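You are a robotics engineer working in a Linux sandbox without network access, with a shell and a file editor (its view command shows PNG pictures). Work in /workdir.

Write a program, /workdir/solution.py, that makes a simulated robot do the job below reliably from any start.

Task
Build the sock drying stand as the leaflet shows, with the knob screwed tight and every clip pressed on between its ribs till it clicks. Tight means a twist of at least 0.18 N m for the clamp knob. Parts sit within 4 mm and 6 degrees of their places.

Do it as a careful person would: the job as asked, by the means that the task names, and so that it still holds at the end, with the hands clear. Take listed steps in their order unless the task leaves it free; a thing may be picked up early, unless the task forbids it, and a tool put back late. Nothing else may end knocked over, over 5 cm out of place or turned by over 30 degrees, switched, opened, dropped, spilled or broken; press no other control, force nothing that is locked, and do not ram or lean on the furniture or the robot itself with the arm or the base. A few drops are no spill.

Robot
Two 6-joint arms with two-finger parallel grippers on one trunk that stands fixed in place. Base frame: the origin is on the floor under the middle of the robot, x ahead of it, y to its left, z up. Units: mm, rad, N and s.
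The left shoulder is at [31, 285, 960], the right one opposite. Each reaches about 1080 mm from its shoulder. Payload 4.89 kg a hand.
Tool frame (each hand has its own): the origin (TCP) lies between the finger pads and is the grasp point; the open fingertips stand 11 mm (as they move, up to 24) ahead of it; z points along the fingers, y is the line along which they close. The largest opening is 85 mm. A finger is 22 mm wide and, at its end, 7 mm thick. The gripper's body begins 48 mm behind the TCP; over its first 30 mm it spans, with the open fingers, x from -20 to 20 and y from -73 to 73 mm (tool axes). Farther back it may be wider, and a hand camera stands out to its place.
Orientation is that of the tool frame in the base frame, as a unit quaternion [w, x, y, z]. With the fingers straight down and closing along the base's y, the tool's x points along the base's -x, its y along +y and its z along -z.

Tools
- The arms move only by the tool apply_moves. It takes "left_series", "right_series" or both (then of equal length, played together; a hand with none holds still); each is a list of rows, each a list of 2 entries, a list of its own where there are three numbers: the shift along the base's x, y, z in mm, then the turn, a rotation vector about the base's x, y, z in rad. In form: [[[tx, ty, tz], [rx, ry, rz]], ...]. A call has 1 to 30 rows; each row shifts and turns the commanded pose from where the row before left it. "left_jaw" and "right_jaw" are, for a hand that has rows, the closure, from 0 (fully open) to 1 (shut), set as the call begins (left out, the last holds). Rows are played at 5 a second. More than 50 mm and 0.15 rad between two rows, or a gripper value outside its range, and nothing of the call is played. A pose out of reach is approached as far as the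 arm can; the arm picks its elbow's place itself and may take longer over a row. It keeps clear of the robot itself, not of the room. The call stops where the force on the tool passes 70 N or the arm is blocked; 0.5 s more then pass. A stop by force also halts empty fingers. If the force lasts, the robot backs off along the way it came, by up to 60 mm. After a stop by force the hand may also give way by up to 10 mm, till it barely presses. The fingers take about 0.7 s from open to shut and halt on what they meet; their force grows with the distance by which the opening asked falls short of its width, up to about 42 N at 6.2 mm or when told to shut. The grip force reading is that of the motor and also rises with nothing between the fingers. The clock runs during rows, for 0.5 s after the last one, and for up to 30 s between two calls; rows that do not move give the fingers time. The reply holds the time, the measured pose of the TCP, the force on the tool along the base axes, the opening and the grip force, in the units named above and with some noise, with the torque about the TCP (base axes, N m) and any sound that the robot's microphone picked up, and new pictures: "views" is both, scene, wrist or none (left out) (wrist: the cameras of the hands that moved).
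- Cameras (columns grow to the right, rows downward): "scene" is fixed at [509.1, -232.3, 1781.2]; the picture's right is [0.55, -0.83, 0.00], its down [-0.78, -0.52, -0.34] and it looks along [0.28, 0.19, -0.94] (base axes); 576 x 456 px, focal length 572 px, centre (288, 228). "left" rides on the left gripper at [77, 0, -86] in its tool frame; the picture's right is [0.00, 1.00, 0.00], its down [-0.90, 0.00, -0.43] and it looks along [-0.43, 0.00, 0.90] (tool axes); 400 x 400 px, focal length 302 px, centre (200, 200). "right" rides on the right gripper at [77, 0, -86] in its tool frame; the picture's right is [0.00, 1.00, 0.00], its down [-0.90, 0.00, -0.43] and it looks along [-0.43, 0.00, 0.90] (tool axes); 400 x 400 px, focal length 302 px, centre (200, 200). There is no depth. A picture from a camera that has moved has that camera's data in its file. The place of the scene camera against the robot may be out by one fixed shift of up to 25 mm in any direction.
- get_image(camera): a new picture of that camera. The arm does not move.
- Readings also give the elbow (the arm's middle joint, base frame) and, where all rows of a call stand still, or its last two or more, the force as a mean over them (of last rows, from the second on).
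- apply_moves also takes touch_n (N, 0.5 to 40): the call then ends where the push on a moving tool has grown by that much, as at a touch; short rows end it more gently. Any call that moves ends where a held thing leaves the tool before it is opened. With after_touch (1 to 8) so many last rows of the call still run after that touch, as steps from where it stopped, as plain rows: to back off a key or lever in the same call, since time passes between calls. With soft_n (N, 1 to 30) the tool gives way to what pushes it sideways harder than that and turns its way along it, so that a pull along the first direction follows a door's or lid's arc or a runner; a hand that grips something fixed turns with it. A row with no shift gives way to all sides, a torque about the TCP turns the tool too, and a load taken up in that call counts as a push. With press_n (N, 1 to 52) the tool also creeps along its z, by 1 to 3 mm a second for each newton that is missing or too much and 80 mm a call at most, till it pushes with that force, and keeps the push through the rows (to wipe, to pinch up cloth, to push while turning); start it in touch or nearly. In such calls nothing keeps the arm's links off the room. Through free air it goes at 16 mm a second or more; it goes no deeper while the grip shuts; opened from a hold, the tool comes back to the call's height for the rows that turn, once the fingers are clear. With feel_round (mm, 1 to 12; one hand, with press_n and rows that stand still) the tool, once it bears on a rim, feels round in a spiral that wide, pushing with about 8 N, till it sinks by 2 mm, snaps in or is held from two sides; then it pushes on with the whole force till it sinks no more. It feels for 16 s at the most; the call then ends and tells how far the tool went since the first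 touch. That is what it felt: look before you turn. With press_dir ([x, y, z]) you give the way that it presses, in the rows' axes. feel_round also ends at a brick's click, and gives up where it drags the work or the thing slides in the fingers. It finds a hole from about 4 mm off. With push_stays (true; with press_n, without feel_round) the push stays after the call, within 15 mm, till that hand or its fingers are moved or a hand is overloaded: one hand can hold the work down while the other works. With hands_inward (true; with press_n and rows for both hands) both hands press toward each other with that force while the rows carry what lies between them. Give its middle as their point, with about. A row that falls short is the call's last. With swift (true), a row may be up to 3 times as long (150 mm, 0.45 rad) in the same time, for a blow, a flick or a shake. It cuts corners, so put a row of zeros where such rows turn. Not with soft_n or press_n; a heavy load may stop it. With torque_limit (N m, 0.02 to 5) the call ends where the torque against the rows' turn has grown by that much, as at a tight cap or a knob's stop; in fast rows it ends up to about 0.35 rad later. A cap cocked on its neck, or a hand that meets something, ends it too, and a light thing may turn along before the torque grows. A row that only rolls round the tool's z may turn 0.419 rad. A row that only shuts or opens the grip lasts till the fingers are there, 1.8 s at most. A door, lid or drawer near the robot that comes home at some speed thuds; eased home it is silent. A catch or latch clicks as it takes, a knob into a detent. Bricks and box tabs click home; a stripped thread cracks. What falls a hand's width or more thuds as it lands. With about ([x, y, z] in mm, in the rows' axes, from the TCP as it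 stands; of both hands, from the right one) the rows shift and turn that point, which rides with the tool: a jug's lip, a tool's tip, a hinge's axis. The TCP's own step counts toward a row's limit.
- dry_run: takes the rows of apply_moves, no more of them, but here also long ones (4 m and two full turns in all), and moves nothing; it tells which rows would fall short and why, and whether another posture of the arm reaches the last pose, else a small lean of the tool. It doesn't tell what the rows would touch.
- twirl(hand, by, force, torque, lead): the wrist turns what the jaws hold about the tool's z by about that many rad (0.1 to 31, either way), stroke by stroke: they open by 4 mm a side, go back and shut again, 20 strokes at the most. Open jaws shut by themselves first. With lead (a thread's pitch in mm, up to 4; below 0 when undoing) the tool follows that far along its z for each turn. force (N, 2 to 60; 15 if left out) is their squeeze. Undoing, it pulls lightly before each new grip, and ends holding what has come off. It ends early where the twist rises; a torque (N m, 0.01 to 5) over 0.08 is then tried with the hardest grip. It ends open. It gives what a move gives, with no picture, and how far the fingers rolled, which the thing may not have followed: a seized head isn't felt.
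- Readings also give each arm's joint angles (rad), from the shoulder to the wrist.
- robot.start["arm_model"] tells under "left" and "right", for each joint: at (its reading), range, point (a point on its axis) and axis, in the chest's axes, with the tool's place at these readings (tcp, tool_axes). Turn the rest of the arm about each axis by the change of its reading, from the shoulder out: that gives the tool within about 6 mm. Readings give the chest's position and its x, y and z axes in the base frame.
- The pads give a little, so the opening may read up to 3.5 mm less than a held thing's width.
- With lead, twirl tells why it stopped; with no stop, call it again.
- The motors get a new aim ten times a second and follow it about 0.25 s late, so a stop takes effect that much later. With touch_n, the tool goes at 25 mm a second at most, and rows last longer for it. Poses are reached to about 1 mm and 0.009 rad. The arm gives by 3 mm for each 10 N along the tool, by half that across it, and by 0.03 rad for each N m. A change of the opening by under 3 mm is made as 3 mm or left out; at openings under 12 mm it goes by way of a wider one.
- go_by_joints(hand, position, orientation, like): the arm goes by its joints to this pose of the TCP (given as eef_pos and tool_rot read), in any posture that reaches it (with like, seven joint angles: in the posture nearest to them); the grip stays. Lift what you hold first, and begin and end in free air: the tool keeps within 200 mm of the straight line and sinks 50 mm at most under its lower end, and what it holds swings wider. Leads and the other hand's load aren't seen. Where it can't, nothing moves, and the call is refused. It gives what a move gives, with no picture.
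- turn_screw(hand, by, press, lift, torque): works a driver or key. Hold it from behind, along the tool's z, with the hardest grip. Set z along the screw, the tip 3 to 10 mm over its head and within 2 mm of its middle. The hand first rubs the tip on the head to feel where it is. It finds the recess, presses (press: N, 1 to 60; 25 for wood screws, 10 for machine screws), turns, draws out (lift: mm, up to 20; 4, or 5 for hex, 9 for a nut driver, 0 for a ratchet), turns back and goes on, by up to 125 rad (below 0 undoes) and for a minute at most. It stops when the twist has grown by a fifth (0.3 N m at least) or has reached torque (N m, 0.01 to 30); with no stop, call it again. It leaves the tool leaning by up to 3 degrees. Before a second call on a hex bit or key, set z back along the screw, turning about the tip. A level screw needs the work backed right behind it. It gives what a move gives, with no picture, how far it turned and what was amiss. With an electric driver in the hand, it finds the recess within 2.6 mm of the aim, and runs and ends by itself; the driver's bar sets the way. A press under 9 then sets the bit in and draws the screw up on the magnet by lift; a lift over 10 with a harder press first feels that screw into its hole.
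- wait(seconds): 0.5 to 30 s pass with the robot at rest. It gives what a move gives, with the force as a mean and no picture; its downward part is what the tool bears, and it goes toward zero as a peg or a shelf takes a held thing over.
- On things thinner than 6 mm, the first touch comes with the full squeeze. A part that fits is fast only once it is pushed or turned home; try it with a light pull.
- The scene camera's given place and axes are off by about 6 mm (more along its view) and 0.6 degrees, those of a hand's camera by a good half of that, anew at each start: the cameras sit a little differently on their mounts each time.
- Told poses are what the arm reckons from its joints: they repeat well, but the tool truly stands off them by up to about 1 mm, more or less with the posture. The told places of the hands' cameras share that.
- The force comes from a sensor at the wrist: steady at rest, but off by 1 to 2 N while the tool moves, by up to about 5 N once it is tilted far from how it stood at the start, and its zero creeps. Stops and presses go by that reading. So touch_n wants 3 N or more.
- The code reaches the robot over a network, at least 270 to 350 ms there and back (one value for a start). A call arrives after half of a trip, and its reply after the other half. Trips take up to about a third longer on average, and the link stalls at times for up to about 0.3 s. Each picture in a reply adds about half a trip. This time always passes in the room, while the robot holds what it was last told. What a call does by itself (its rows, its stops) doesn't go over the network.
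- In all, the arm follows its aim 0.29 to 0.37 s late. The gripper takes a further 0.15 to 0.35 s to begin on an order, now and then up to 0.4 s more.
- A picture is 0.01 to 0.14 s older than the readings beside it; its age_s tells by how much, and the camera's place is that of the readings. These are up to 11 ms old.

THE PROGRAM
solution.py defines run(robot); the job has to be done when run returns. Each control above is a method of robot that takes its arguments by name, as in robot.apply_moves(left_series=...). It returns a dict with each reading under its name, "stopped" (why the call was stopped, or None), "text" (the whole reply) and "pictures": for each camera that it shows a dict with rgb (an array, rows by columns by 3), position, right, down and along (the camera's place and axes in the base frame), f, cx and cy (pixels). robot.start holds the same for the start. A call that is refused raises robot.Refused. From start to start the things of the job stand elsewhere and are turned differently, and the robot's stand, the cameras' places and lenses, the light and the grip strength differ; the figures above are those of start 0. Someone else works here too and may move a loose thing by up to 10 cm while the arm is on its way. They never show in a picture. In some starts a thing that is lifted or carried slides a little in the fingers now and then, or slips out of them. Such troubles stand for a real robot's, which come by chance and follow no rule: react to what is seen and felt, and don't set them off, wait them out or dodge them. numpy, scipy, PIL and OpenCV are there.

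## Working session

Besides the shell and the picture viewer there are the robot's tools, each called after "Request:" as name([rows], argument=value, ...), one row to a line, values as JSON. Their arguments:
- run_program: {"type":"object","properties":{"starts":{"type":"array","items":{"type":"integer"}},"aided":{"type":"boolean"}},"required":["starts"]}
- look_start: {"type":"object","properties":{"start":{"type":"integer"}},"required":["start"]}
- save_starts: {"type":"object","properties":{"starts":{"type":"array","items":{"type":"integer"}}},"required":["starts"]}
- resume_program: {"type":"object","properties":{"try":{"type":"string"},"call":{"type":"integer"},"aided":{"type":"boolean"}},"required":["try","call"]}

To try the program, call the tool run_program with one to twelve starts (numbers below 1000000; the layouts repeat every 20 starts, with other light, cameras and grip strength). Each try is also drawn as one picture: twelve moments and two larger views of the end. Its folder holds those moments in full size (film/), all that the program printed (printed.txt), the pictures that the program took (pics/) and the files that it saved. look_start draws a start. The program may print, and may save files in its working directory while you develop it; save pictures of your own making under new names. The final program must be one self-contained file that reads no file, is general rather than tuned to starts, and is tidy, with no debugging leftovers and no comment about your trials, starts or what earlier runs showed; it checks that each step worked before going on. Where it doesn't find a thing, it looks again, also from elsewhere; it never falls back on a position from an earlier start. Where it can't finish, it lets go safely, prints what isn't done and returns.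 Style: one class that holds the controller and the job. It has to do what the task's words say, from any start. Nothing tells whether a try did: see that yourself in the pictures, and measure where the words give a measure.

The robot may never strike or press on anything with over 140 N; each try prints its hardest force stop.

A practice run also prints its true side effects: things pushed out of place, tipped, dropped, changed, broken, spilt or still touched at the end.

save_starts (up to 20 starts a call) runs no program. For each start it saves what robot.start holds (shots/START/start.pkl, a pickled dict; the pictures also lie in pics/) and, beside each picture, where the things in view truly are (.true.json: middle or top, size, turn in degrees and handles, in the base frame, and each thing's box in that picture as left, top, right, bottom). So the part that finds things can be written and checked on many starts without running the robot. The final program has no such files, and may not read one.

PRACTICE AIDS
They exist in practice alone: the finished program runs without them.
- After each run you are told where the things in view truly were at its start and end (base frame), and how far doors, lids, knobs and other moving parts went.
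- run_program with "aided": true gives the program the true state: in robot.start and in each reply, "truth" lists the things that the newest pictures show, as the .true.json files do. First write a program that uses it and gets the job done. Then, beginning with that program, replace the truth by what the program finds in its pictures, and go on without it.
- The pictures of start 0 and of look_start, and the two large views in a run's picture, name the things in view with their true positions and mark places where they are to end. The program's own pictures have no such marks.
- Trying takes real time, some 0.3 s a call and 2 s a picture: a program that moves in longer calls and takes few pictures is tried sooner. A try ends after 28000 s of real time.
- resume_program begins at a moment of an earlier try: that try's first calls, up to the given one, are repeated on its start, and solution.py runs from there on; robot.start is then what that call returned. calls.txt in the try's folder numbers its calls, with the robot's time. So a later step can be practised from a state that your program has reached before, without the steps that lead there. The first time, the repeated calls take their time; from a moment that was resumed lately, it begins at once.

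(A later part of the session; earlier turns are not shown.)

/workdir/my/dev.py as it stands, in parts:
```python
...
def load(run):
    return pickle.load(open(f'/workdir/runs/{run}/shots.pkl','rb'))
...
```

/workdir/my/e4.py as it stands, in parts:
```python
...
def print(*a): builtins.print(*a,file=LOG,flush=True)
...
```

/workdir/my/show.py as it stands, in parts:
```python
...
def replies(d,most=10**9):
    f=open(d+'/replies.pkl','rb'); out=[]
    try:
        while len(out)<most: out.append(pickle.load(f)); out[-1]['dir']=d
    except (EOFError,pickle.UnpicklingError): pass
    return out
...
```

```bash
cd /workdir && sed -n 315,392p src/d_job.py && sed -n 690,977p src/d_job.py
```

```text
    def see_socket(self, arm):
        """Learns where the foot's socket is for this hand; the held pole will hide it."""
        socket = placed(self.foot.pose, 44 * Z)
        view = self.look_at(socket, 70, [arm])
        if view:
            self.see_lying(view, self.foot, SQUARED)
        if apart(socket, self.foot.pose[:3, 3]) > 7:
            self.squared = False
            raise RuntimeError("the foot has moved")

    def see_held(self, view, arm, suspect=False):
        """Learns how a part sits between the fingers.  Unless that is suspected, a slide has to show clearly."""
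        part, pads = arm.part, between_pads(arm)
        others = [view.gripper, *without(self.things, part)]
        result = fit(view, [part], others, AS_GRASPED, pads)
        for spread, starts in ((SLID, SLIDES), (SWUNG, SWINGS)):
            if suspect or spread is SLID or not matches(result):
                rival = best_fit(view, [part], others, spread, pads, starts)
                if rival.share > max(result.share + (0.02 if suspect else 0.1), 0.75 * (spread is SWUNG)):
                    result = rival
        if matches(result):
            part.pose = result.motion @ part.pose
            arm.grasp.pose = inverse(part.pose) @ arm.tool

    def see_stand(self, view):
        """Learns how the stand's parts lean and turn in their play.  Tells whether it is there at all."""
        built = self.built(*PLAY)
        if not built:
            return not self.shows_gone(view, self.foot)
        shares = []
        for part in built:
            height, play = PLAY[part.kind]
            if self.tight and part.kind != "pole":
                play = (*play[:3], 1e-3, 1e-3, play[5])
            elif len(built) == 1:    # a bare pole hardly shows its heading
                play = (*play[:5], 0.008)
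            shares.append(self.refit(view, part, play, part.pose @ pose(height * Z)).share)
        return max(shares) > 0.5 or matches(self.refit(view, self.foot, ON_TABLE, self.foot.pose, NUDGES + TURNS))

    def fit_seated(self, view, part):
        spread = (1, 1, 1, 0.01, 0.02, 0.4 if part.kind == "knob" else 0.02)
        return fit(view, [part], [view.gripper, *without(self.things, part)], spread, part.pose)

    def shows_seated(self, view, part):
        """Whether a view shows a part in its seat, or at least nothing else where it would show."""
        result = self.fit_seated(view, part)
        return result.share > 0.38 or result.count < 20

    # ------------------------------------------------------------------------ planning

    def picks(self, part, at, arms=None):
        """The (cost, arm, grasp, joints) of a part's grasps that are in reach."""
        support = support_under(placed(at, part.shape.middle), without(self.things, part))
        options = [grasp for grasp in grasps(part.kind, at, TABLE + (SUPPORTS[support.kind] if support else 0))
                   if part is self.foot or repeats(at @ grasp.pose, self.in_vain) < 2]
        return [(grasp.cost + 0.7 * (arm is not self.busy) + 0.15 * np.abs(joints - arm.joints).max()
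                 + 4 * ramp(joints[2], 0.45, 0.1) + 3 * repeats(at @ grasp.pose, self.in_vain) + self.whim(),
                 arm, grasp, joints)
                for arm in arms or self.arms if options
                for grasp, joints in zip(options, solve(arm, [at @ grasp.pose for grasp in options], STRETCHED))
                if not np.isnan(joints[0])]

    def free_seats(self, kind):
        """The seats that a kind has yet to fill; those that balance the stand cost less."""
        centre = self.foot.pose[:3, 3]
        taken = [part.pose[:3, 3] for part in self.built(kind)]
        seats = [Record(base=base, place=place, pose=seat_pose(kind, base, place))
                 for base in self.of_kind(SEATS[kind].base) for place in SEATS[kind].poses]
        for option in seats:
            offset = option.pose[:3, 3] - centre
            option.cost = apart(offset, sum(centre - point for point in taken)) / max(apart(offset, 0), 20)
        return [option for option in seats if all(apart(option.pose[:3, 3], point) > 12 for point in taken)]

    def seatings(self, seats, arm, grasp, start):
        """The (cost, seat) of those seats that a grasp brings into reach."""
        tools = np.array([option.pose @ grasp.pose for option in seats])
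        return [(option.cost + 2 * (1 + tool[2, 2]) + 0.3 * np.abs(joints - start).max() + self.whim(), option)
                for option, tool, joints in zip(seats, tools, solve(arm, tools, SPARE)) if not np.isnan(joints[0])]
        part.pose = at
        self.see_lying(view, part)

    def seat_part(self, arm, option, lead):
        """Puts the held part into its seat, lets go, and looks whether it sits there."""
        part, where = arm.part, SEATS[arm.part.kind]
        for again in (False, True):
            at = seat_pose(part.kind, option.base, option.place)
            stops = seat_station(arm, part.kind, at, arm.grasp, without(self.things, part))
            if not stops:
                raise RuntimeError(f"the {part.kind} sits askew in the hand")
            view = self.travel(arm, stops.above, lead=lead)
            self.see_held(view, arm, again)
            if not self.see_stand(view):
                self.lose(self.foot)
                raise RuntimeError("the stand is not where it was")
            tool, lead = seat_pose(part.kind, option.base, option.place) @ arm.grasp.pose, None
            if rows_needed([at @ arm.grasp.pose, tool])[0] > 0.8:    # the stand has shifted
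                continue
            if self.push_home(arm, tool) and (part.kind not in CLIPS or self.click_on(arm, option.base)):
                break
            self.ease_off(arm)
            lead = shifted(arm.tool, ((tool - arm.tool)[2, 3] + where.entry + 14) * Z)
            if self.feel_along(arm, lead) > 14 + where.rim * (part.kind in CLIPS):
                break    # a light pull does not lift it, so it may be home after all
        else:
            self.squared = False
            raise RuntimeError(f"the {part.kind} does not go into its seat")
        view = self.release(arm)
        part.pose, part.base = option.base.pose @ option.place, option.base
        self.see_stand(view)
        if not (part.clicked or self.shows_seated(view, part)):
            part.base = None
            self.lose(part)
            raise RuntimeError(f"the {part.kind} did not stay in its seat")

    def push_home(self, arm, tool):
        """Lowers the held part into its seat.  Tells whether it went all the way.

        Each time that it meets the rim instead, it is tried where the seat then most likely is.
        """
        kind, where, start = arm.part.kind, SEATS[arm.part.kind], (tool @ inverse(arm.grasp.pose))[:3, 3]
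        offsets, odds = search_odds(tool, (0.1, 2) if kind in CLIPS else (1.7, 1.1))
        allowed, rim, spot = 3.5 if kind == "knob" else 7, where.rim, tool
        self.move(arm, straight(arm.tool, shifted(tool, (where.entry + 6) * Z), 15), still=2)
        self.feel_along(arm, shifted(tool, (rim + 2) * Z), step=4)
        rows = []
        for _ in range(int(14 / where.window ** 2) + 2):
            height = (arm.tool - tool)[2, 3]
            if rows or height > rim + 4:
                window = where.window if height < where.rim + 10 else 2.5
                odds *= 1 - 0.8 * np.exp(-(apart(offsets, arm.part.pose[:3, 3] - start) / window) ** 2)
                spot = shifted(tool, offsets.reshape(-1, 3)[cv2.GaussianBlur(odds, (0, 0), 2.8 * window).argmax()])
                rim = max(rim, height) if height < where.rim + 10 else rim
                height = max(rim, height) + 4
                rows = [shifted(arm.tool, (height - (arm.tool - tool)[2, 3]) * Z), shifted(spot, height * Z)]
            heights = *np.arange(height, height - 8, -1.5), *np.arange(height - 9, -7, -3)
            rows += [shifted(spot, z * Z) for z in heights]
            self.move(arm, rows, touch_n=4.5)
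            if (arm.tool - tool)[2, 3] < rim - 4:
                if (arm.tool - tool)[2, 3] > allowed + rim - where.rim and kind not in CLIPS:
                    self.press(arm, 12)
                    self.move(arm)
                return (arm.tool - tool)[2, 3] < allowed + rim - where.rim or kind in CLIPS
        return False

    def press(self, arm, force):
        if not arm.part.clicked:
            self.move(arm, still=5, press_n=force, press_dir=[0, 0, -1])

    def ease_off(self, arm, lift=0.0):
        """Takes the push off the held part, and lifts it by so much."""
        push = max(self.reply[f"{arm.name}_contact_force"][2], 0)
        self.move(arm, [shifted(arm.tool, (push / STIFFNESS + lift) * Z)])

    def click_on(self, arm, base):
        """Presses the held clip on.  Without a click it may stand on a rib, so it is tried beside that place."""
        clip, origin, outward = arm.part, arm.tool[:3, 3], base.pose[:3, 0]
        self.press(arm, 20)
        for force, nudge in zip((20, 20, *[32] * 6), (2.2, -2.2, 0, 4.4, 2.2, -2.2, -4.4, 6.6)):
            if not clip.clicked:
                self.ease_off(arm, 3)
            if not clip.clicked:
                self.move(arm, [shifted(arm.tool, (origin + nudge * outward - arm.tool[:3, 3]) * (1, 1, 0))])
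                self.press(arm, force)
        return clip.clicked

    def slide_foot(self):
        """Draws the foot by its socket to the stand's site, and works it square between the fingers."""
        foot = self.foot
        things = without(self.things, foot)
        for _, arm, grasp, _ in by_cost(self.picks(foot, foot.pose)):
            start, end = foot.pose @ grasp.pose, self.site @ grasp.pose
            joints, opening = solve(arm, straight(start, end, 20), SPARE), grasp.width + SLACK
            back = way_out(arm, start, -start[:3, 2], 72, self.things, opening)
            if (back is not None and np.isfinite(joints).all()
                    and clearance(body(arm, joints, opening), things).min() > 5):
                break
        else:
            raise RuntimeError("no hand can slide the foot")
        self.use(arm)
        self.see_lying(self.travel(arm, back, opening), foot)
        self.take(arm, foot, grasp)
        end = self.site @ arm.grasp.pose
        self.move(arm, straight(arm.tool, end, 14))
        for _ in range(3):
            self.move(arm, [end @ pose(y * Y) for y in (5, 10, 10, 3, -3, -10, -10, -5, 0)], still=2)
            if arm.opening < grasp.width + 0.4:
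                break
        self.squared = arm.opening < grasp.width + 0.9 or self.setbacks > 3
        view = self.release(arm)
        foot.pose = pose(foot.pose[:3, 3] * (1, 1, 0) + TABLE * Z, heading_of(foot.pose) * Z)
        if not self.squared:
            raise RuntimeError("the foot sits askew in the hand")
        self.see_lying(view, foot, SQUARED)

    def tighten(self):
        """Screws the knob down stroke by stroke, till it resists with the twist that is wanted."""
        knob = self.of_kind("knob")[0]
        arm = min(self.arms, key=lambda arm: apart(arm.base, knob.pose[:3, 3]) - 30 * (arm is self.busy))
        grasp = next(grasp for grasp in grasps("knob", np.eye(4), -np.inf) if grasp.final)
        tools = [pose(knob.pose[:3, 3] + 4.5 * Z, k * QUARTER * Z) @ grasp.pose for k in range(4)]
        tool, joints = min(zip(tools, solve(arm, tools)), key=lambda pair: np.nan_to_num(abs(pair[1][5]), nan=9))
        tool, opening = tool @ pose(rotation=(-SWING - arm.mirror[1] * joints[5]) * Z), grasp.width + SLACK
        self.use(arm)
        self.travel(arm, shifted(tool, 45 * Z), opening, look=False)
        if self.feel_along(arm, tool) > 3:
            raise RuntimeError("the fingers do not get round the knob")
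        for _ in range(10):
            idle = self.reply[f"{arm.name}_wrist_torque"][2]
            self.move(arm, opening=0)
            if abs(arm.opening - grasp.width) > 6:
                break
            sink = -Z * min(PITCH * SWING / np.pi, (inverse(knob.base.pose) @ knob.pose)[2, 3] - 216)
            tool, knob.pose = shifted(tool, sink), shifted(knob.pose, sink)
            self.tight = self.stroke(arm, tool, idle)
            if self.tight:
                self.unwind(arm, tool, idle)
                break
            self.move(arm, opening=opening)
            self.roll(arm, tool, -2 * SWING, ROW_ROLL)
        arm.grasp = grasp
        view = self.release(arm)
        if not self.tight:
            raise RuntimeError("the knob does not get tight")
        self.square_up(knob)
        self.see_stand(view)

    def roll(self, arm, tool, by, step, **options):
        """Rolls the wrist, at most to the end of a stroke that began at tool.  Gives how far it went."""
        start = arm.mirror[1] * arm.joints[5]
        end = np.clip(start + by, -SWING, SWING)
        angles = np.linspace(start, end, int(abs(end - start) / step + 0.999) + 1) + SWING
        self.move(arm, [tool @ pose(rotation=angle * Z) for angle in angles], **options)
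        return arm.mirror[1] * arm.joints[5] - start

    def stroke(self, arm, tool, idle):
        """Turns the gripped knob by one stroke, in small steps near the thread's end or after a stop.

        Tells whether it then holds the twist, with the hand at rest.
        """
        twist, small_steps = 0.0, 0
        for _ in range(45):
            if arm.mirror[1] * arm.joints[5] > SWING - 0.1:
                break
            free_run, before = 2 * np.pi * THREAD / PITCH - 1.5 - self.screwed, twist
            gently = small_steps > 0 or twist > 0.1 or free_run < 0.3
            if gently:
                self.screwed += self.roll(arm, tool, 0.13 if twist > 0.05 else 0.26, 0.13, still=2)
            else:
                self.screwed += self.roll(arm, tool, free_run, ROW_ROLL, torque_limit=TIGHT)
            twist = self.reply[f"{arm.name}_wrist_torque"][2] - idle
            if gently and self.screwed > 25 and (twist > TIGHT or 0.21 < twist < before + 0.02):
                return True
            small_steps = 2 if self.reply["stopped"] else small_steps - 1
        return False

    def unwind(self, arm, tool, idle):
        """The twist has turned the pole in its socket's play.  Turns it back, but only till it first resists."""
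        for _ in range(5):
            self.roll(arm, tool, -0.016, ROW_ROLL, still=2)
            if self.reply[f"{arm.name}_wrist_torque"][2] - idle < -0.025:
                break

    def square_up(self, knob):
        """The tight knob has pressed the hub and the arms level."""
        for part in self.built(*PLAY):
            height = PLAY[part.kind][0]
            level = pose(placed(part.pose, height * Z) - height * Z, heading_of(part.pose) * Z)
            self.displace(part, level @ inverse(part.pose))
        knob.pose = knob.base.pose @ pose(216 * Z)

    def inspect(self):
        """Looks the finished stand over from above; a clip that is gone has to be found again."""
        view = self.look_at(middle_of(self.of_kind("hub")[0]), 250)
        if view and self.see_stand(view):
            for clip in self.of_kind(*CLIPS):
                if not self.shows_seated(view, clip):
                    clip.base = None
                    self.lose(clip)
        self.inspected = not self.lost

    # ------------------------------------------------------------------------ the course of the job

    def step(self):
        """Does the next thing that is due.  Tells whether there was any."""
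        holder = next((arm for arm in self.arms if arm.part), None)
        due = [kind for kind in SEATS if self.loose(kind)]
        if self.area is None:
            self.survey()
        elif holder:
            self.put_away(holder)
        elif self.lost:
            self.search()
        elif self.site is None:
            self.choose_site()
        elif "pole" in due and self.clear_site():
            pass
        elif not self.tight and set(due) <= set(CLIPS):
            self.tighten()
        elif due:
            plan = self.plan(due[0])
            (self.rake if hasattr(plan, "hook") else self.carry_out)(plan)
        elif not self.inspected:
            self.inspect()
        else:
            return False
        return True

    def clear_site(self):
        """Moves one part out of the way, or else the foot to its site.  Tells whether there was need."""
        parts = [part for part in self.loose() if not self.out_of_the_way(part, part.pose)]
        plans = [self.plan_set_down(part, self.picks(part, part.pose), self.out_of_the_way) for part in parts]
        if any(plans):
            self.carry_out(min(filter(None, plans), key=lambda plan: plan.cost))
            return True
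        if not self.squared or apart(self.foot.pose[:3, 3], self.site[:3, 3]) > 10:
            self.slide_foot()
            return True
        return False

    def put_away(self, arm):
        """Frees a hand of the part that a setback has left in it."""
        plan = arm.part is not self.foot and self.plan_set_down(arm.part, [(0, arm, arm.grasp, arm.joints)])
        if plan:
            self.use(arm)
            self.set_down(arm, plan.spot)
            self.lose(plan.part)    # it may have been mistaken, so it is looked at afresh
        else:
            self.let_go(arm)

    def let_go(self, arm):
        """Lowers a held part till something bears it, and opens the hand."""
        part = arm.part
        self.feel_along(arm, shifted(arm.tool, (TABLE - 3 - placed(part.pose, part.shape.corners)[:, 2].min()) * Z))
        self.release(arm)
        self.lose(part)

    def attempt(self, action, *arguments):
        """Gives an action's result, or counts a setback and gives True."""
        try:
            return action(*arguments)
        except Exception as trouble:
            print(f"Setback: {trouble}.")
            self.setbacks += 1
            return True

    def build(self):
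        for _ in range(MOST_STEPS):
            setbacks = self.setbacks
            if not self.attempt(self.step) or self.setbacks >= MOST_SETBACKS:
                break
            for arm in self.arms * (self.setbacks > setbacks):
                self.attempt(self.back_off, arm)
        for arm in self.arms:
            for action in (self.put_away, self.let_go):
                if arm.part:
                    self.attempt(action, arm)
            self.attempt(self.back_off, arm)
            self.attempt(self.park, arm)
        undone = [f"{missing} x {kind}" for kind in SEATS
                  if (missing := COUNTS[kind] - len(self.built(kind)))]
        undone += ["the knob is not tight"] * (not self.tight)
        print("Not done: " + ", ".join(undone) + "." if undone else "The stand is built.")


def run(robot):
    StandBuilder(robot).build()
```

```bash
cd /workdir && export OPENBLAS_NUM_THREADS=1 && cat tmp/place.py && python tmp/place.py 024 | head -40; cat tmp/place2.py; cat tmp/pl3.py
```

```text
import pickle,sys,glob,re,numpy as np
def load(d):
    f=open(d+'/replies.pkl','rb'); out=[pickle.load(f)]
    while 1:
        try: out.append(pickle.load(f))
        except EOFError: return out
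def wrap(a): return (a+45)%90-45
def state(r):
    T=r['truth']; return T['things'] if isinstance(T,dict) else T
for run in sys.argv[1:]:
  for d in sorted(glob.glob(f'runs/{run}_start*')):
    rs=load(d); L=open(d+'/log.txt').read().split('\n')
    try: i=next(k for k,l in enumerate(L) if l.startswith('tighten'))
    except StopIteration: continue
    n0=int(next(re.match(r'\s+#(\d+)',l).group(1) for l in L[i:] if re.match(r'\s+#(\d+)',l)))
    n1=next(n for n in range(n0,len(rs)) if rs[n].get('pictures'))
    nb=next(n for n in range(n0,0,-1) if rs[n].get('pictures'))
    ne=next(n for n in range(len(rs)-1,0,-1) if rs[n].get('pictures'))
    out=[]; last={}
    for n in range(1,ne+1):
        if not rs[n].get('truth'): continue
        for t in state(rs[n]):
            k=t['name']
            if 'hub' in k or 'foot' in k or 'pole' in k: last[k.split()[-1]]=t
        if 'hub' in last:
          for t in state(rs[n]):
            if t['centre'][2]>930 and ('stand arm' in t['name'] or 'yellow' in t['name']) and t['centre'][2]<957:
                v=np.subtract(t['centre'],last['hub']['centre']); q=int(round((np.degrees(np.arctan2(v[1],v[0]))+13)/90))%4
                last[t['name'][0]+str(q)]=t
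        if n in (nb,n1,ne):
            f=last['foot']['yaw']
            out.append(f"f{wrap(f):.0f} p{wrap(last['pole']['yaw']-f):+.0f} h{wrap(last['hub']['yaw']-f):+.0f} a"+''.join(f"{wrap(last['s%d'%q]['yaw']-f):+.0f}" if 's%d'%q in last else ' ?' for q in range(4)))
    e=[]
    for q in range(4):
        if 'y%d'%q in last:
            v=np.subtract(last['y%d'%q]['centre'],last['foot']['centre'])[:2]; a=np.radians(wrap(np.degrees(np.arctan2(v[1],v[0]))-f)); e.append(round(float(128.4*a),1))
    print(d[5:],' | '.join(out),e,'***' if e and max(map(abs,e))>4 else '')
024_start412 f-13 p+0 h+0 a+0+0+0+0 | f-13 p+1 h+0 a+1+1+1+1 | f-13 p+0 h-1 a+1+0+0+0 [1.8, -0.4, -0.1, -1.1] 
024_start422 f-13 p+0 h+0 a+0+0+0+0 | f-13 p+0 h+1 a+1+2+1+1 | f-13 p+0 h+1 a+1+2+1+1 [1.8, 4.0, 1.8, 2.8] 
024_start424 f-13 p+0 h+0 a+0+0+0+0 | f-13 p+1 h+1 a+1+1+1+2 | f-13 p+0 h-1 a+0+1-2+0 [-0.1, 0.8, -4.5, 0.8] ***
024_start425 f-13 p+0 h+0 a+0+0+0+0 | f-13 p+2 h+1 a+1+2+2+1 | f-13 p+1 h-1 a-1+0+0+1 [-1.6, 0.8, 0.1, 0.8] 
024_start426 f-13 p+0 h+0 a+0+0+0+0 | f-13 p+1 h+0 a+0+0+1+0 | f-13 p+0 h-1 a-1+0+0-1 [-2.3, -1.1, -0.4, -1.3] 
024_start427 f-13 p+0 h+0 a+0+0+0+0 | f-13 p+0 h-2 a-1-1-1-1 | f-13 p+0 h-1 a+0-1-1+0 [-1.1, -2.1, -3.3, -1.3] 
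024_start428 f-13 p+0 h+0 a+0+0+0+0 | f-17 p+1 h+1 a+1+2+1+1 | f-17 p+1 h+0 a+0+1+0+0 [0.6, 1.5, -0.7, 0.3] 
024_start429 f-13 p+0 h+0 a+0+0+0+0 | f-13 p+1 h+1 a+1+1+1+2 | f-13 p+0 h+0 a+0+0+0+1 [-0.4, -0.1, -1.1, 1.8] 
024_start430 f-13 p+0 h+0 a+0+0+0+0 | f-13 p+1 h+0 a+0+0+0+1 | f-13 p+0 h-1 a-1+1-1+0 [-2.3, 0.8, -3.3, -1.1] 
024_start431 f-13 p+0 h+0 a+0+0+0+0 | f-13 p+0 h-1 a+0-1+0-1 | f-13 p+0 h-1 a+0-1-2+0 [-0.1, -3.3, -5.5, -0.1] ***
024_start433 f-13 p+0 h-1 a-1-1-1-1 | f-13 p+0 h+0 a+0+1+0+1 | f-13 p+0 h-1 a-1+0-1+0 [-1.3, -1.1, -3.3, -0.4] 
024_start434 f-14 p+0 h+0 a+0+0+0+0 | f-14 p+1 h+1 a+1+1+1+1 | f-14 p+0 h+0 a+0+0+0+1 [0.2, 0.2, -0.1, 0.9] 
import pickle,sys,glob,re,numpy as np
exec(open('tmp/place.py').read().split('for run in')[0])
d=sorted(glob.glob(f'runs/*_start{sys.argv[1]}'))[-1]
rs=load(d); L=open(d+'/log.txt').read().split('\n')
i=next(k for k,l in enumerate(L) if l.startswith('tighten'))
n0=int(next(re.match(r'\s+#(\d+)',l).group(1) for l in L[i:] if re.match(r'\s+#(\d+)',l)))
last={}; prev=None
for n in range(1,len(rs)):
    r=rs[n]
    if not r.get('truth'): continue
    for t in state(r):
        k=t['name']
        if 'hub' in k or 'foot' in k or 'pole' in k: last[k.split()[-1]]=t
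    if 'hub' not in last: continue
    now=set()
    for t in state(r):
        if 930<t['centre'][2]<957 and 'stand arm' in t['name']:
            v=np.subtract(t['centre'],last['hub']['centre']); q=int(round((np.degrees(np.arctan2(v[1],v[0]))+13)/90))%4
            last['s%d'%q]=t; now.add(q)
    if n<n0: continue
    f=last['foot']['yaw']
    s=f"f{wrap(f):.0f} p{wrap(last['pole']['yaw']+13):+.0f} h{wrap(last['hub']['yaw']+13):+.0f} a"+''.join(f"{wrap(last['s%d'%q]['yaw']+13):+.0f}" for q in range(4))+f" hubxy{np.subtract(last['hub']['centre'],last['foot']['centre'])[:2]}"
    h='left' if 'left_series' in r['args'] else 'right'
    v=np.subtract(r[h+'_eef_pos'],last['foot']['centre']); q=int(round((np.degrees(np.arctan2(v[1],v[0]))+13)/90))%4
    a=np.radians(-13+90*q); out=np.array([np.cos(a),np.sin(a),0]); tan=np.cross([0,0,1],out)
    F=np.array(r[h+'_contact_force'])
    if s!=prev or 'press_n' in r['args']: print(n,s,f"| arm{q} r{v@out:.0f} t{v@tan:+.1f} z{r[h+'_eef_pos'][2]:.0f} Ft{F@tan:+.1f} Fz{F[2]:.0f} Tz{r[h+'_wrist_torque'][2]} o{r[h+'_opening']}",'PRESS' if 'press_n' in r['args'] else '')
    prev=s
import pickle,sys,glob,re,numpy as np
runs=sys.argv[1:]; sys.argv=sys.argv[:1]
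exec(open('tmp/place.py').read().split('for run in')[0])
rows=[]
for d in [d for run in runs for d in sorted(glob.glob(f'runs/{run}_start*'))]:
    rs=load(d); L=open(d+'/log.txt').read().split('\n')
    if not any(l.startswith('tighten') for l in L): continue
    last={}; S={}
    for n in range(1,len(rs)):
        r=rs[n]
        for t in state(r) if r.get('truth') else []:
            k=t['name']
            if 'hub' in k or 'foot' in k or 'pole' in k: last[k.split()[-1]]=t
        if 'hub' in last:
          for t in state(r) if r.get('truth') else []:
            if 930<t['centre'][2]<957 and 'stand arm' in t['name']:
                v=np.subtract(t['centre'],last['hub']['centre']); last[int(round((np.degrees(np.arctan2(v[1],v[0]))+13)/90))%4]=t
        S[n]=dict(last)
    n=0; clip=None
    for l in L:
        if m:=re.match(r'\s+#(\d+)',l): n=int(m.group(1))
        if l.startswith('  see_held') and ('blue' in l or 'yellow' in l): clip=dict(kind=l.split()[1][0],view=n,held=np.array(eval(re.search(r'err(\[.*?\])',l).group(1))) if 'err' in l else np.zeros(3))
        if l.startswith('  push_home') and clip: clip['touch']=n
        if l.startswith('  click_on') and clip and 'True' in l:
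            r=rs[n]; h='left' if 'left_series' in r['args'] else 'right'; c=np.array(S[n]['foot']['centre']); f=wrap(S[n]['foot']['yaw'])
            v=np.subtract(r[h+'_eef_pos'],c); q=int(round((np.degrees(np.arctan2(v[1],v[0]))+13)/90))%4
            a=np.radians(f+90*q); tan=np.array([-np.sin(a),np.cos(a),0]); R=72.4 if clip['kind']=='b' else 128.4
            T=lambda k:float((np.array(rs[k][h+'_eef_pos'])-c)@tan)
            A=lambda k:wrap(S[k][q]['yaw']-f); O=lambda k:np.mean([wrap(S[k][j]['yaw']-f) for j in range(4) if j!=q])
            rows.append((d[-3:],h[0],clip['kind'],q,R*np.radians(A(clip['view'])),T(clip['touch']-2),T(clip['touch']),T(n),R*np.radians(A(n+2)),A(n+2)-A(clip['view']),O(n+2)-O(clip['view']),np.array(r[h+'_contact_force'])@tan,clip['held']@tan))
            clip=None
import collections
G=collections.defaultdict(list)
for r in rows: G[r[1:4]].append(r[4:])
print('arm_before aim touch click arm_after dArm dOthers Ft helderr')
for k in sorted(G): print(k,len(G[k]),np.mean(G[k],0).round(1),np.std(G[k],0).round(1))
X=np.array([r[4:] for r in rows]); print('aim-before',(X[:,1]-X[:,0]).std(),'touch-aim',(X[:,2]-X[:,1]).std(),'click-touch',(X[:,3]-X[:,2]).std(),'after-click',(X[:,4]-X[:,3]).std(),'after-before',(X[:,4]-X[:,0]).std())
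print(np.corrcoef(np.column_stack([X[:,1]-X[:,0],X[:,3]-X[:,1],X[:,4]-X[:,0],X[:,5]-X[:,6],X[:,7]]).T).round(2))
```

```bash
cd /workdir && grep -n "PLAY\|SEATS = \|def seat_pose" -A0 src/c_plan.py && sed -n '/^SEATS/,/^def search_odds/p' src/c_plan.py | head -80; ls runs/024_start422; tail -60 runs/024_start422/printed.txt | cut -c1-200 | tail -5
```

```text
321:SEATS = dict(
--
337:PLAY = dict(pole=(16, (0.7, 0.7, 1e-3, 0.02, 0.02, 0.03)), hub=(12, (0.3, 0.3, 1e-3, 0.03, 0.03, 0.02)),
--
341:def seat_pose(kind, base, place):
SEATS = dict(
    pole=seat("foot", [pose((0, 0, 12))], 4, 52, 32, 32, 0.7),
    hub=seat("pole", [pose((0, 0, 178))], 4, 71, 53, 23, 0.7, 28),
    arm=seat("hub", [pose(rotation=k * QUARTER * Z) @ pose((20, 0, 24)) for k in range(4)], 1, 50, 20, 20, 1.7, 8),
    knob=seat("pole", [pose((0, 0, 216 + THREAD))], 4, 27, 7.5, 7.5, 0.7, 15),
    blue=seat("arm", [pose((52.4, 0, -34))], 2, 69, 51, 44, 2),
    yellow=seat("arm", [pose((108.4, 0, -34))], 2, 69, 51, 44, 2))
CLIPS = ("blue", "yellow")
COUNTS = dict(foot=1, batten=1, hub=1, pole=1, knob=1, arm=4, blue=4, yellow=4)

# The rests in which a part may be set down, each with the number of regrasps that it then still needs.
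SET_DOWN = {kind: list(zip(ranks, RESTS[kind])) for kind, ranks in dict(
    pole=(0,), hub=(0, 1), knob=(0, 2, 1), arm=(1, 1, 0), blue=(0, 1), yellow=(0, 1)).items()}
SITE_HEADING = -13 * DEGREE    # the stand's arms then lie aslant to the reach of both hands

# The height at which a part pivots in its seat, and the play that it has there.
PLAY = dict(pole=(16, (0.7, 0.7, 1e-3, 0.02, 0.02, 0.03)), hub=(12, (0.3, 0.3, 1e-3, 0.03, 0.03, 0.02)),
            arm=(0, (0.2, 0.2, 1e-3, 1e-3, 0.04, 0.03)))


def seat_pose(kind, base, place):
    """The upright pose over which a part goes down into a seat of a base that may lean."""
    at, entry = base.pose @ place, SEATS[kind].entry
    return pose(placed(at, entry * Z) - entry * Z, heading_of(at) * Z)


def search_odds(tool, spread):
calls.txt
film.png
log.txt
printed.txt
replies.pkl
solution.py
0 setbacks; 0 drops; 796s The stand is built. calls 274 cpu 22
```

```bash
cd /workdir && python - <<'E'
import pickle
f=open('runs/024_start431/replies.pkl','rb'); rs=[]
while 1:
    try: rs.append(pickle.load(f))
    except EOFError: break
r=[r for r in rs if r.get('truth')][-1]
T=r['truth']; print(type(T), T.keys() if isinstance(T,dict) else len(T))
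for t in (T['things'] if isinstance(T,dict) else T): print(str(t)[:260])
from PIL import Image
print(Image.open('runs/024_start431/film.png').size)
E
```

```text
<class 'list'> 16
{'name': 'stand foot', 'centre': [719.0, -59.0, 762.0], 'size': [170.0, 170.0, 44.0], 'yaw': 167.0, 'tilt': 0, 'foot_top_z': [740.0, 784.0]}
{'name': 'square pole', 'centre': [719.0, -59.0, 867.0], 'size': [26.0, 26.0, 231.0], 'yaw': 167.0, 'tilt': 0, 'foot_top_z': [752.0, 983.0]}
{'name': 'arm hub', 'centre': [719.0, -59.0, 942.0], 'size': [58.0, 58.0, 24.0], 'yaw': -14.0, 'tilt': 0, 'foot_top_z': [930.0, 954.0]}
{'name': 'stand arm', 'centre': [799.0, -78.0, 952.0], 'size': [136.0, 12.0, 37.0], 'yaw': -13.0, 'tilt': 0, 'foot_top_z': [934.0, 971.0]}
{'name': 'stand arm', 'centre': [641.0, -37.0, 952.0], 'size': [136.0, 12.0, 37.0], 'yaw': 165.0, 'tilt': 0, 'foot_top_z': [934.0, 971.0]}
{'name': 'stand arm', 'centre': [701.0, -139.0, 952.0], 'size': [136.0, 12.0, 37.0], 'yaw': -103.0, 'tilt': 0, 'foot_top_z': [934.0, 971.0]}
{'name': 'stand arm', 'centre': [739.0, 20.0, 952.0], 'size': [136.0, 12.0, 37.0], 'yaw': 76.0, 'tilt': 0, 'foot_top_z': [934.0, 971.0]}
{'name': 'clamp knob', 'centre': [719.0, -59.0, 979.0], 'size': [48.0, 48.0, 22.0], 'yaw': -155.0, 'tilt': 0, 'foot_top_z': [968.0, 990.0]}
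{'name': 'blue sock clip', 'centre': [789.0, -76.0, 946.0], 'size': [16.0, 46.0, 53.0], 'yaw': 166.0, 'tilt': 0, 'foot_top_z': [920.0, 973.0]}
{'name': 'blue sock clip', 'centre': [703.0, -129.0, 946.0], 'size': [16.0, 46.0, 53.0], 'yaw': -104.0, 'tilt': 0, 'foot_top_z': [920.0, 973.0]}
{'name': 'blue sock clip', 'centre': [650.0, -40.0, 946.0], 'size': [16.0, 46.0, 53.0], 'yaw': 165.0, 'tilt': 0, 'foot_top_z': [920.0, 973.0]}
{'name': 'blue sock clip', 'centre': [737.0, 11.0, 947.0], 'size': [16.0, 46.0, 53.0], 'yaw': -103.0, 'tilt': 0, 'foot_top_z': [920.0, 973.0]}
{'name': 'yellow sock clip', 'centre': [596.0, -25.0, 946.0], 'size': [16.0, 46.0, 53.0], 'yaw': -15.0, 'tilt': 0, 'foot_top_z': [920.0, 973.0]}
{'name': 'yellow sock clip', 'centre': [690.0, -184.0, 946.0], 'size': [16.0, 46.0, 53.0], 'yaw': -103.0, 'tilt': 0, 'foot_top_z': [920.0, 973.0]}
{'name': 'yellow sock clip', 'centre': [751.0, 65.0, 946.0], 'size': [16.0, 46.0, 53.0], 'yaw': -103.0, 'tilt': 0, 'foot_top_z': [920.0, 973.0]}
{'name': 'yellow sock clip', 'centre': [844.0, -88.0, 946.0], 'size': [16.0, 46.0, 53.0], 'yaw': -14.0, 'tilt': 0, 'foot_top_z': [920.0, 973.0]}
(1280, 1000)
```

View /workdir/runs/024_start431/film.png

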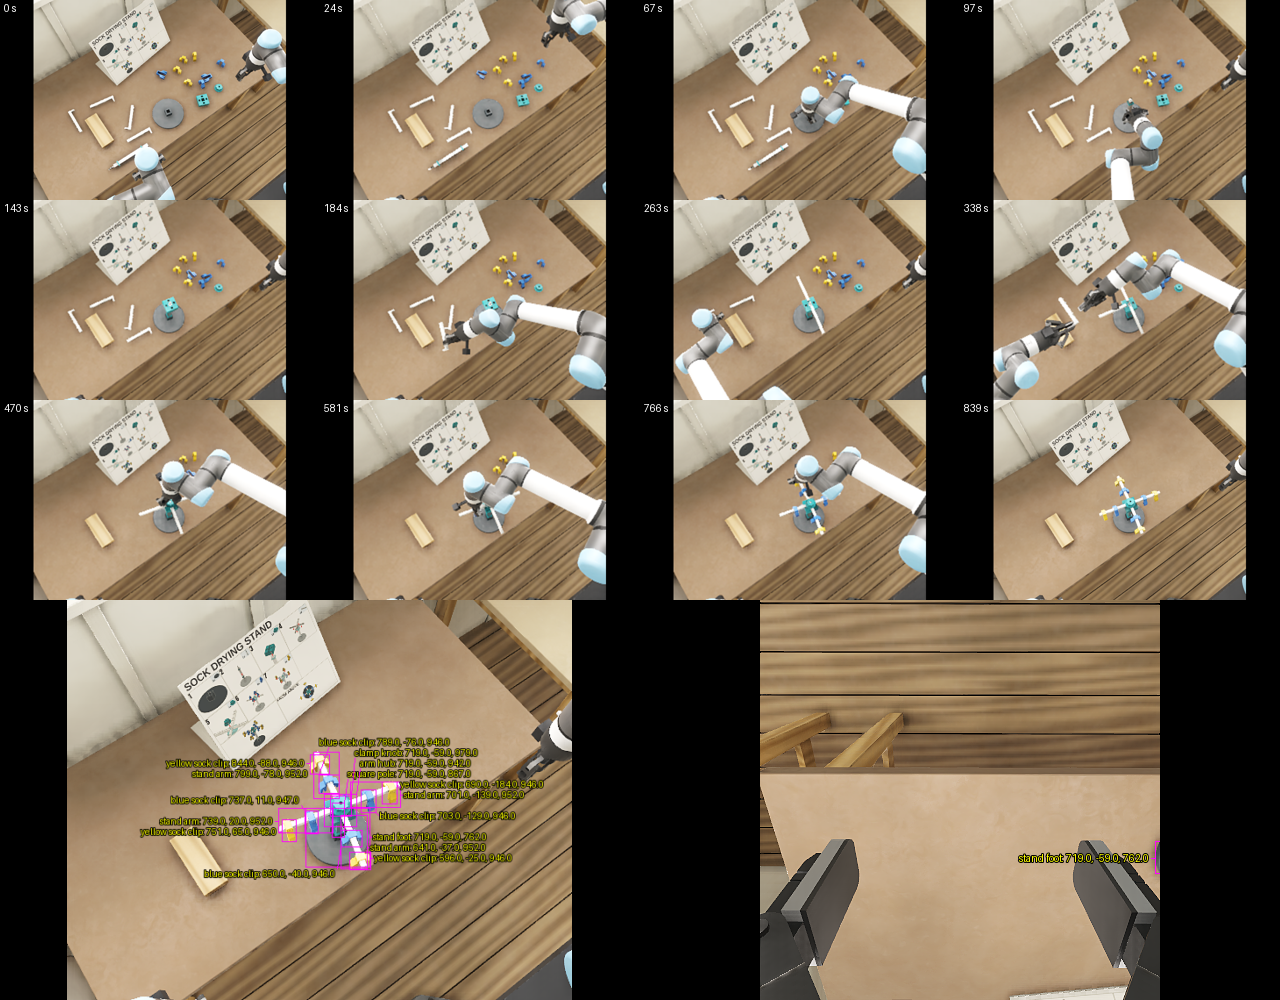

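```bash
cd /workdir && export OPENBLAS_NUM_THREADS=1 && sed -n 1,75p src/a_geom.py; python tmp/place.py 023 021 020 019 2>&1 | cut -c1-140 | head -50
```

```text
"""Builds the sock drying stand of the leaflet.

Foot, pole, hub, four arms, knob, blue clips on the inner slots, yellow clips on the outer ones.
Every thing is a model of convex solids that is fitted to the hand cameras' pictures.  A planner
chooses hands and grasps, with a set-down or a handover where one grasp will not do.
Lengths are in mm, angles in rad, and poses are 4 x 4 matrices in the base frame.
"""
import functools
import itertools
from types import SimpleNamespace as Record

import cv2
import numpy as np
from scipy.sparse.csgraph import dijkstra
from scipy.spatial import ConvexHull
from scipy.spatial.distance import cdist
from scipy.spatial.transform import Rotation

cv2.setNumThreads(1)

# ---------------------------------------------------------------------------- geometry

X, Y, Z = np.eye(3)
QUARTER = np.pi / 2
DEGREE = np.pi / 180
TABLE = 740.0
HANDS = ("left", "right")
norm, inverse = np.linalg.norm, np.linalg.inv


def turn(vector):
    return cv2.Rodrigues(np.array(vector, float))[0]


def turn_between(start, end):
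    """The rotation vector, in base axes, that turns one pose into another."""
    return Rotation.from_matrix(end[:3, :3] @ start[:3, :3].T).as_rotvec()


def pose(place=(0, 0, 0), rotation=(0, 0, 0)):
    """A pose from a place and a rotation vector or matrix."""
    result = np.eye(4)
    result[:3, :3] = rotation if np.ndim(rotation) == 2 else turn(rotation)
    result[:3, 3] = place
    return result


def shifted(start, shift):
    return pose(start[:3, 3] + shift, start[:3, :3])


def placed(at, points):
    return np.asarray(points, float) @ at[:3, :3].T + at[:3, 3]


def unit(vector):
    return vector / norm(vector, axis=-1, keepdims=True)


def heading_of(at):
    return np.arctan2(at[1, 0] - at[0, 1], at[0, 0] + at[1, 1])


def apart(a, b):
    """The level distance between points."""
    return norm((np.asarray(a) - b)[..., :2], axis=-1)


def repeats(at, poses):
    """How many of these poses are much the same as this one."""
    return sum(norm((at - other)[:3, 3]) < 15 and norm(turn_between(at, other)) < 0.2 for other in poses)


def tool_axes(pointing, closing):
    return np.column_stack([np.cross(closing, pointing), closing, pointing])
023_start412 f-14 p+1 h+1 a+1+1+1+1 | f-14 p+1 h+0 a+1+0+1+0 | f-14 p+0 h+0 a+0+0+1+0 [-0.1, -0.1, 0.9, 1.1] 
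023_start413 f-13 p+0 h+0 a+0+0+0+0 | f-13 p+1 h+0 a+0+1+1+1 | f-13 p+0 h-1 a-1+0+0+0 [-2.1, -0.4, -0.4, -0.1] 
023_start414 f-14 p+0 h+0 a+0+0+0+0 | f-14 p+0 h+1 a+2+1+1+1 | f-14 p+0 h+1 a+1+2+1+2 [1.6, 5.0, 2.3, 2.1] ***
023_start415 f-13 p+0 h+0 a+0+0+0+0 | f-13 p+1 h+0 a+0+0+0+0 | f-13 p+0 h-2 a-1-1-2-1 [-3.3, -2.3, -4.3, -3.0] ***
023_start416 f-13 p+0 h-1 a-1-1-1-1 | f-14 p+1 h+1 a+2+1+1+1 | f-14 p+0 h+0 a+1+1+0+0 [1.9, 3.1, -1.1, -1.3] 
023_start417 f-13 p+0 h+0 a+0+0+0+0 | f-13 p+1 h+0 a+1+1+1+1 | f-13 p+0 h-1 a-1+0-1+0 [-2.3, 0.8, -2.1, -1.1] 
023_start418 f-13 p+0 h+0 a+0+0+0+0 | f-13 p+0 h+0 a+0+0+0+0 | f-13 p+0 h-1 a-1+0-1+0 [-1.3, -1.1, -2.3, 0.8] 
023_start419 f-13 p+0 h+0 a+0+0+0+0 | f-13 p+1 h+1 a+1+1+1+1 | f-13 p+0 h+0 a+0+0+0+0 [-1.3, 0.6, 0.8, -0.1] 
023_start420 f-13 p+0 h+0 a+0+0+0+0 | f-16 p+0 h-1 a+0+0-1+0 | f-16 p+0 h-1 a+0+0-1+1 [-0.7, -0.7, -2.9, 0.3] 
023_start421 f-13 p+0 h+0 a+0+0+0+0 | f-13 p+1 h+1 a+1+1+1+2 | f-13 p+0 h+0 a+0+1+0+0 [0.8, 0.8, -0.4, 0.8] 
023_start423 f-13 p+0 h+0 a+0+0+0+0 | f-13 p+1 h+1 a+2+1+1+1 | f-13 p+0 h+0 a+1+1+0+0 [0.8, 2.8, -1.1, -0.1] 
021_start352 f-13 p+0 h+0 a+0+0+0+0 | f-14 p+0 h+0 a+0+0+0+0 | f-14 p+0 h+0 a+0+0+0+0 [-1.1, -0.1, 1.1, -0.1] 
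021_start353 f-13 p+0 h+0 a+0+0+0+0 | f-13 p-1 h-1 a-1-1-1-1 | f-13 p+0 h-1 a-1+0-1-1 [-3.3, -0.4, -1.3, -2.1] 
021_start354 f-13 p+0 h-1 a-1-1-1-1 | f-13 p-3 h-3 a-3-3-3-3 | f-13 p+0 h-1 a+0-3-1-1 [-0.1, -6.2, -3.3, -2.3] ***
021_start355 f-13 p+0 h+0 a+0+0+0+0 | f-13 p-1 h-2 a-2-1-2-1 | f-13 p+0 h-1 a+0+0-1+0 [-0.1, 0.8, -2.3, -0.1] 
021_start356 f-14 p+0 h+0 a+0+0+0+0 | f-14 p-2 h-2 a-2-2-2-2 | f-14 p+0 h+0 a+0+0+0+0 [-0.1, -1.1, 0.2, -1.1] 
021_start357 f-13 p+0 h+0 a+0+0+0+0 | f-16 p+0 h-1 a-1+0+0-1 | f-16 p+0 h-1 a-1+0-1+0 [-2.9, 0.5, -1.7, -2.0] 
021_start358 f-13 p+0 h+0 a+0+0+0+0 | f-13 p-1 h-2 a-1-1-1-2 | f-13 p+0 h-1 a-1-1+0+0 [-2.3, -2.3, -1.1, -1.3] 
021_start359 f-13 p+0 h+1 a+1+1+1+1 | f-13 p-1 h-1 a-1-1+0-1 | f-13 p+0 h+0 a+0+0+1+1 [-0.4, -0.4, 2.0, -0.1] 
021_start360 f-13 p+0 h+0 a+0+0+0+0 | f-13 p-1 h-2 a-2-1-2-1 | f-13 p+0 h-1 a-2+0-1-1 [-4.3, -1.3, -2.6, -1.1] ***
021_start361 f-13 p+0 h+0 a+0+0+0+0 | f-13 p-2 h-3 a-2-3-3-3 | f-13 p+0 h-1 a-2-2-2-1 [-4.3, -4.5, -4.5, -3.0] ***
021_start363 f-13 p+0 h+0 a+0+0+0+0 | f-13 p-1 h-3 a-2-3-2-3 | f-13 p+0 h-1 a+0-2-2+0 [-0.1, -4.3, -4.3, -1.3] ***
021_start366 f-13 p+0 h+0 a+0+0+0+0 | f-13 p-2 h-3 a-2-3-2-2 | f-13 p+0 h-1 a+0-2-2-1 [-1.1, -4.3, -3.3, -2.3] ***
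019_start348 f-13 p+0 h+0 a+0+0+0+0 | f-13 p-2 h-2 a-1-2-2-2 | f-13 p-1 h-2 a-1-2-1-1 [] 
```

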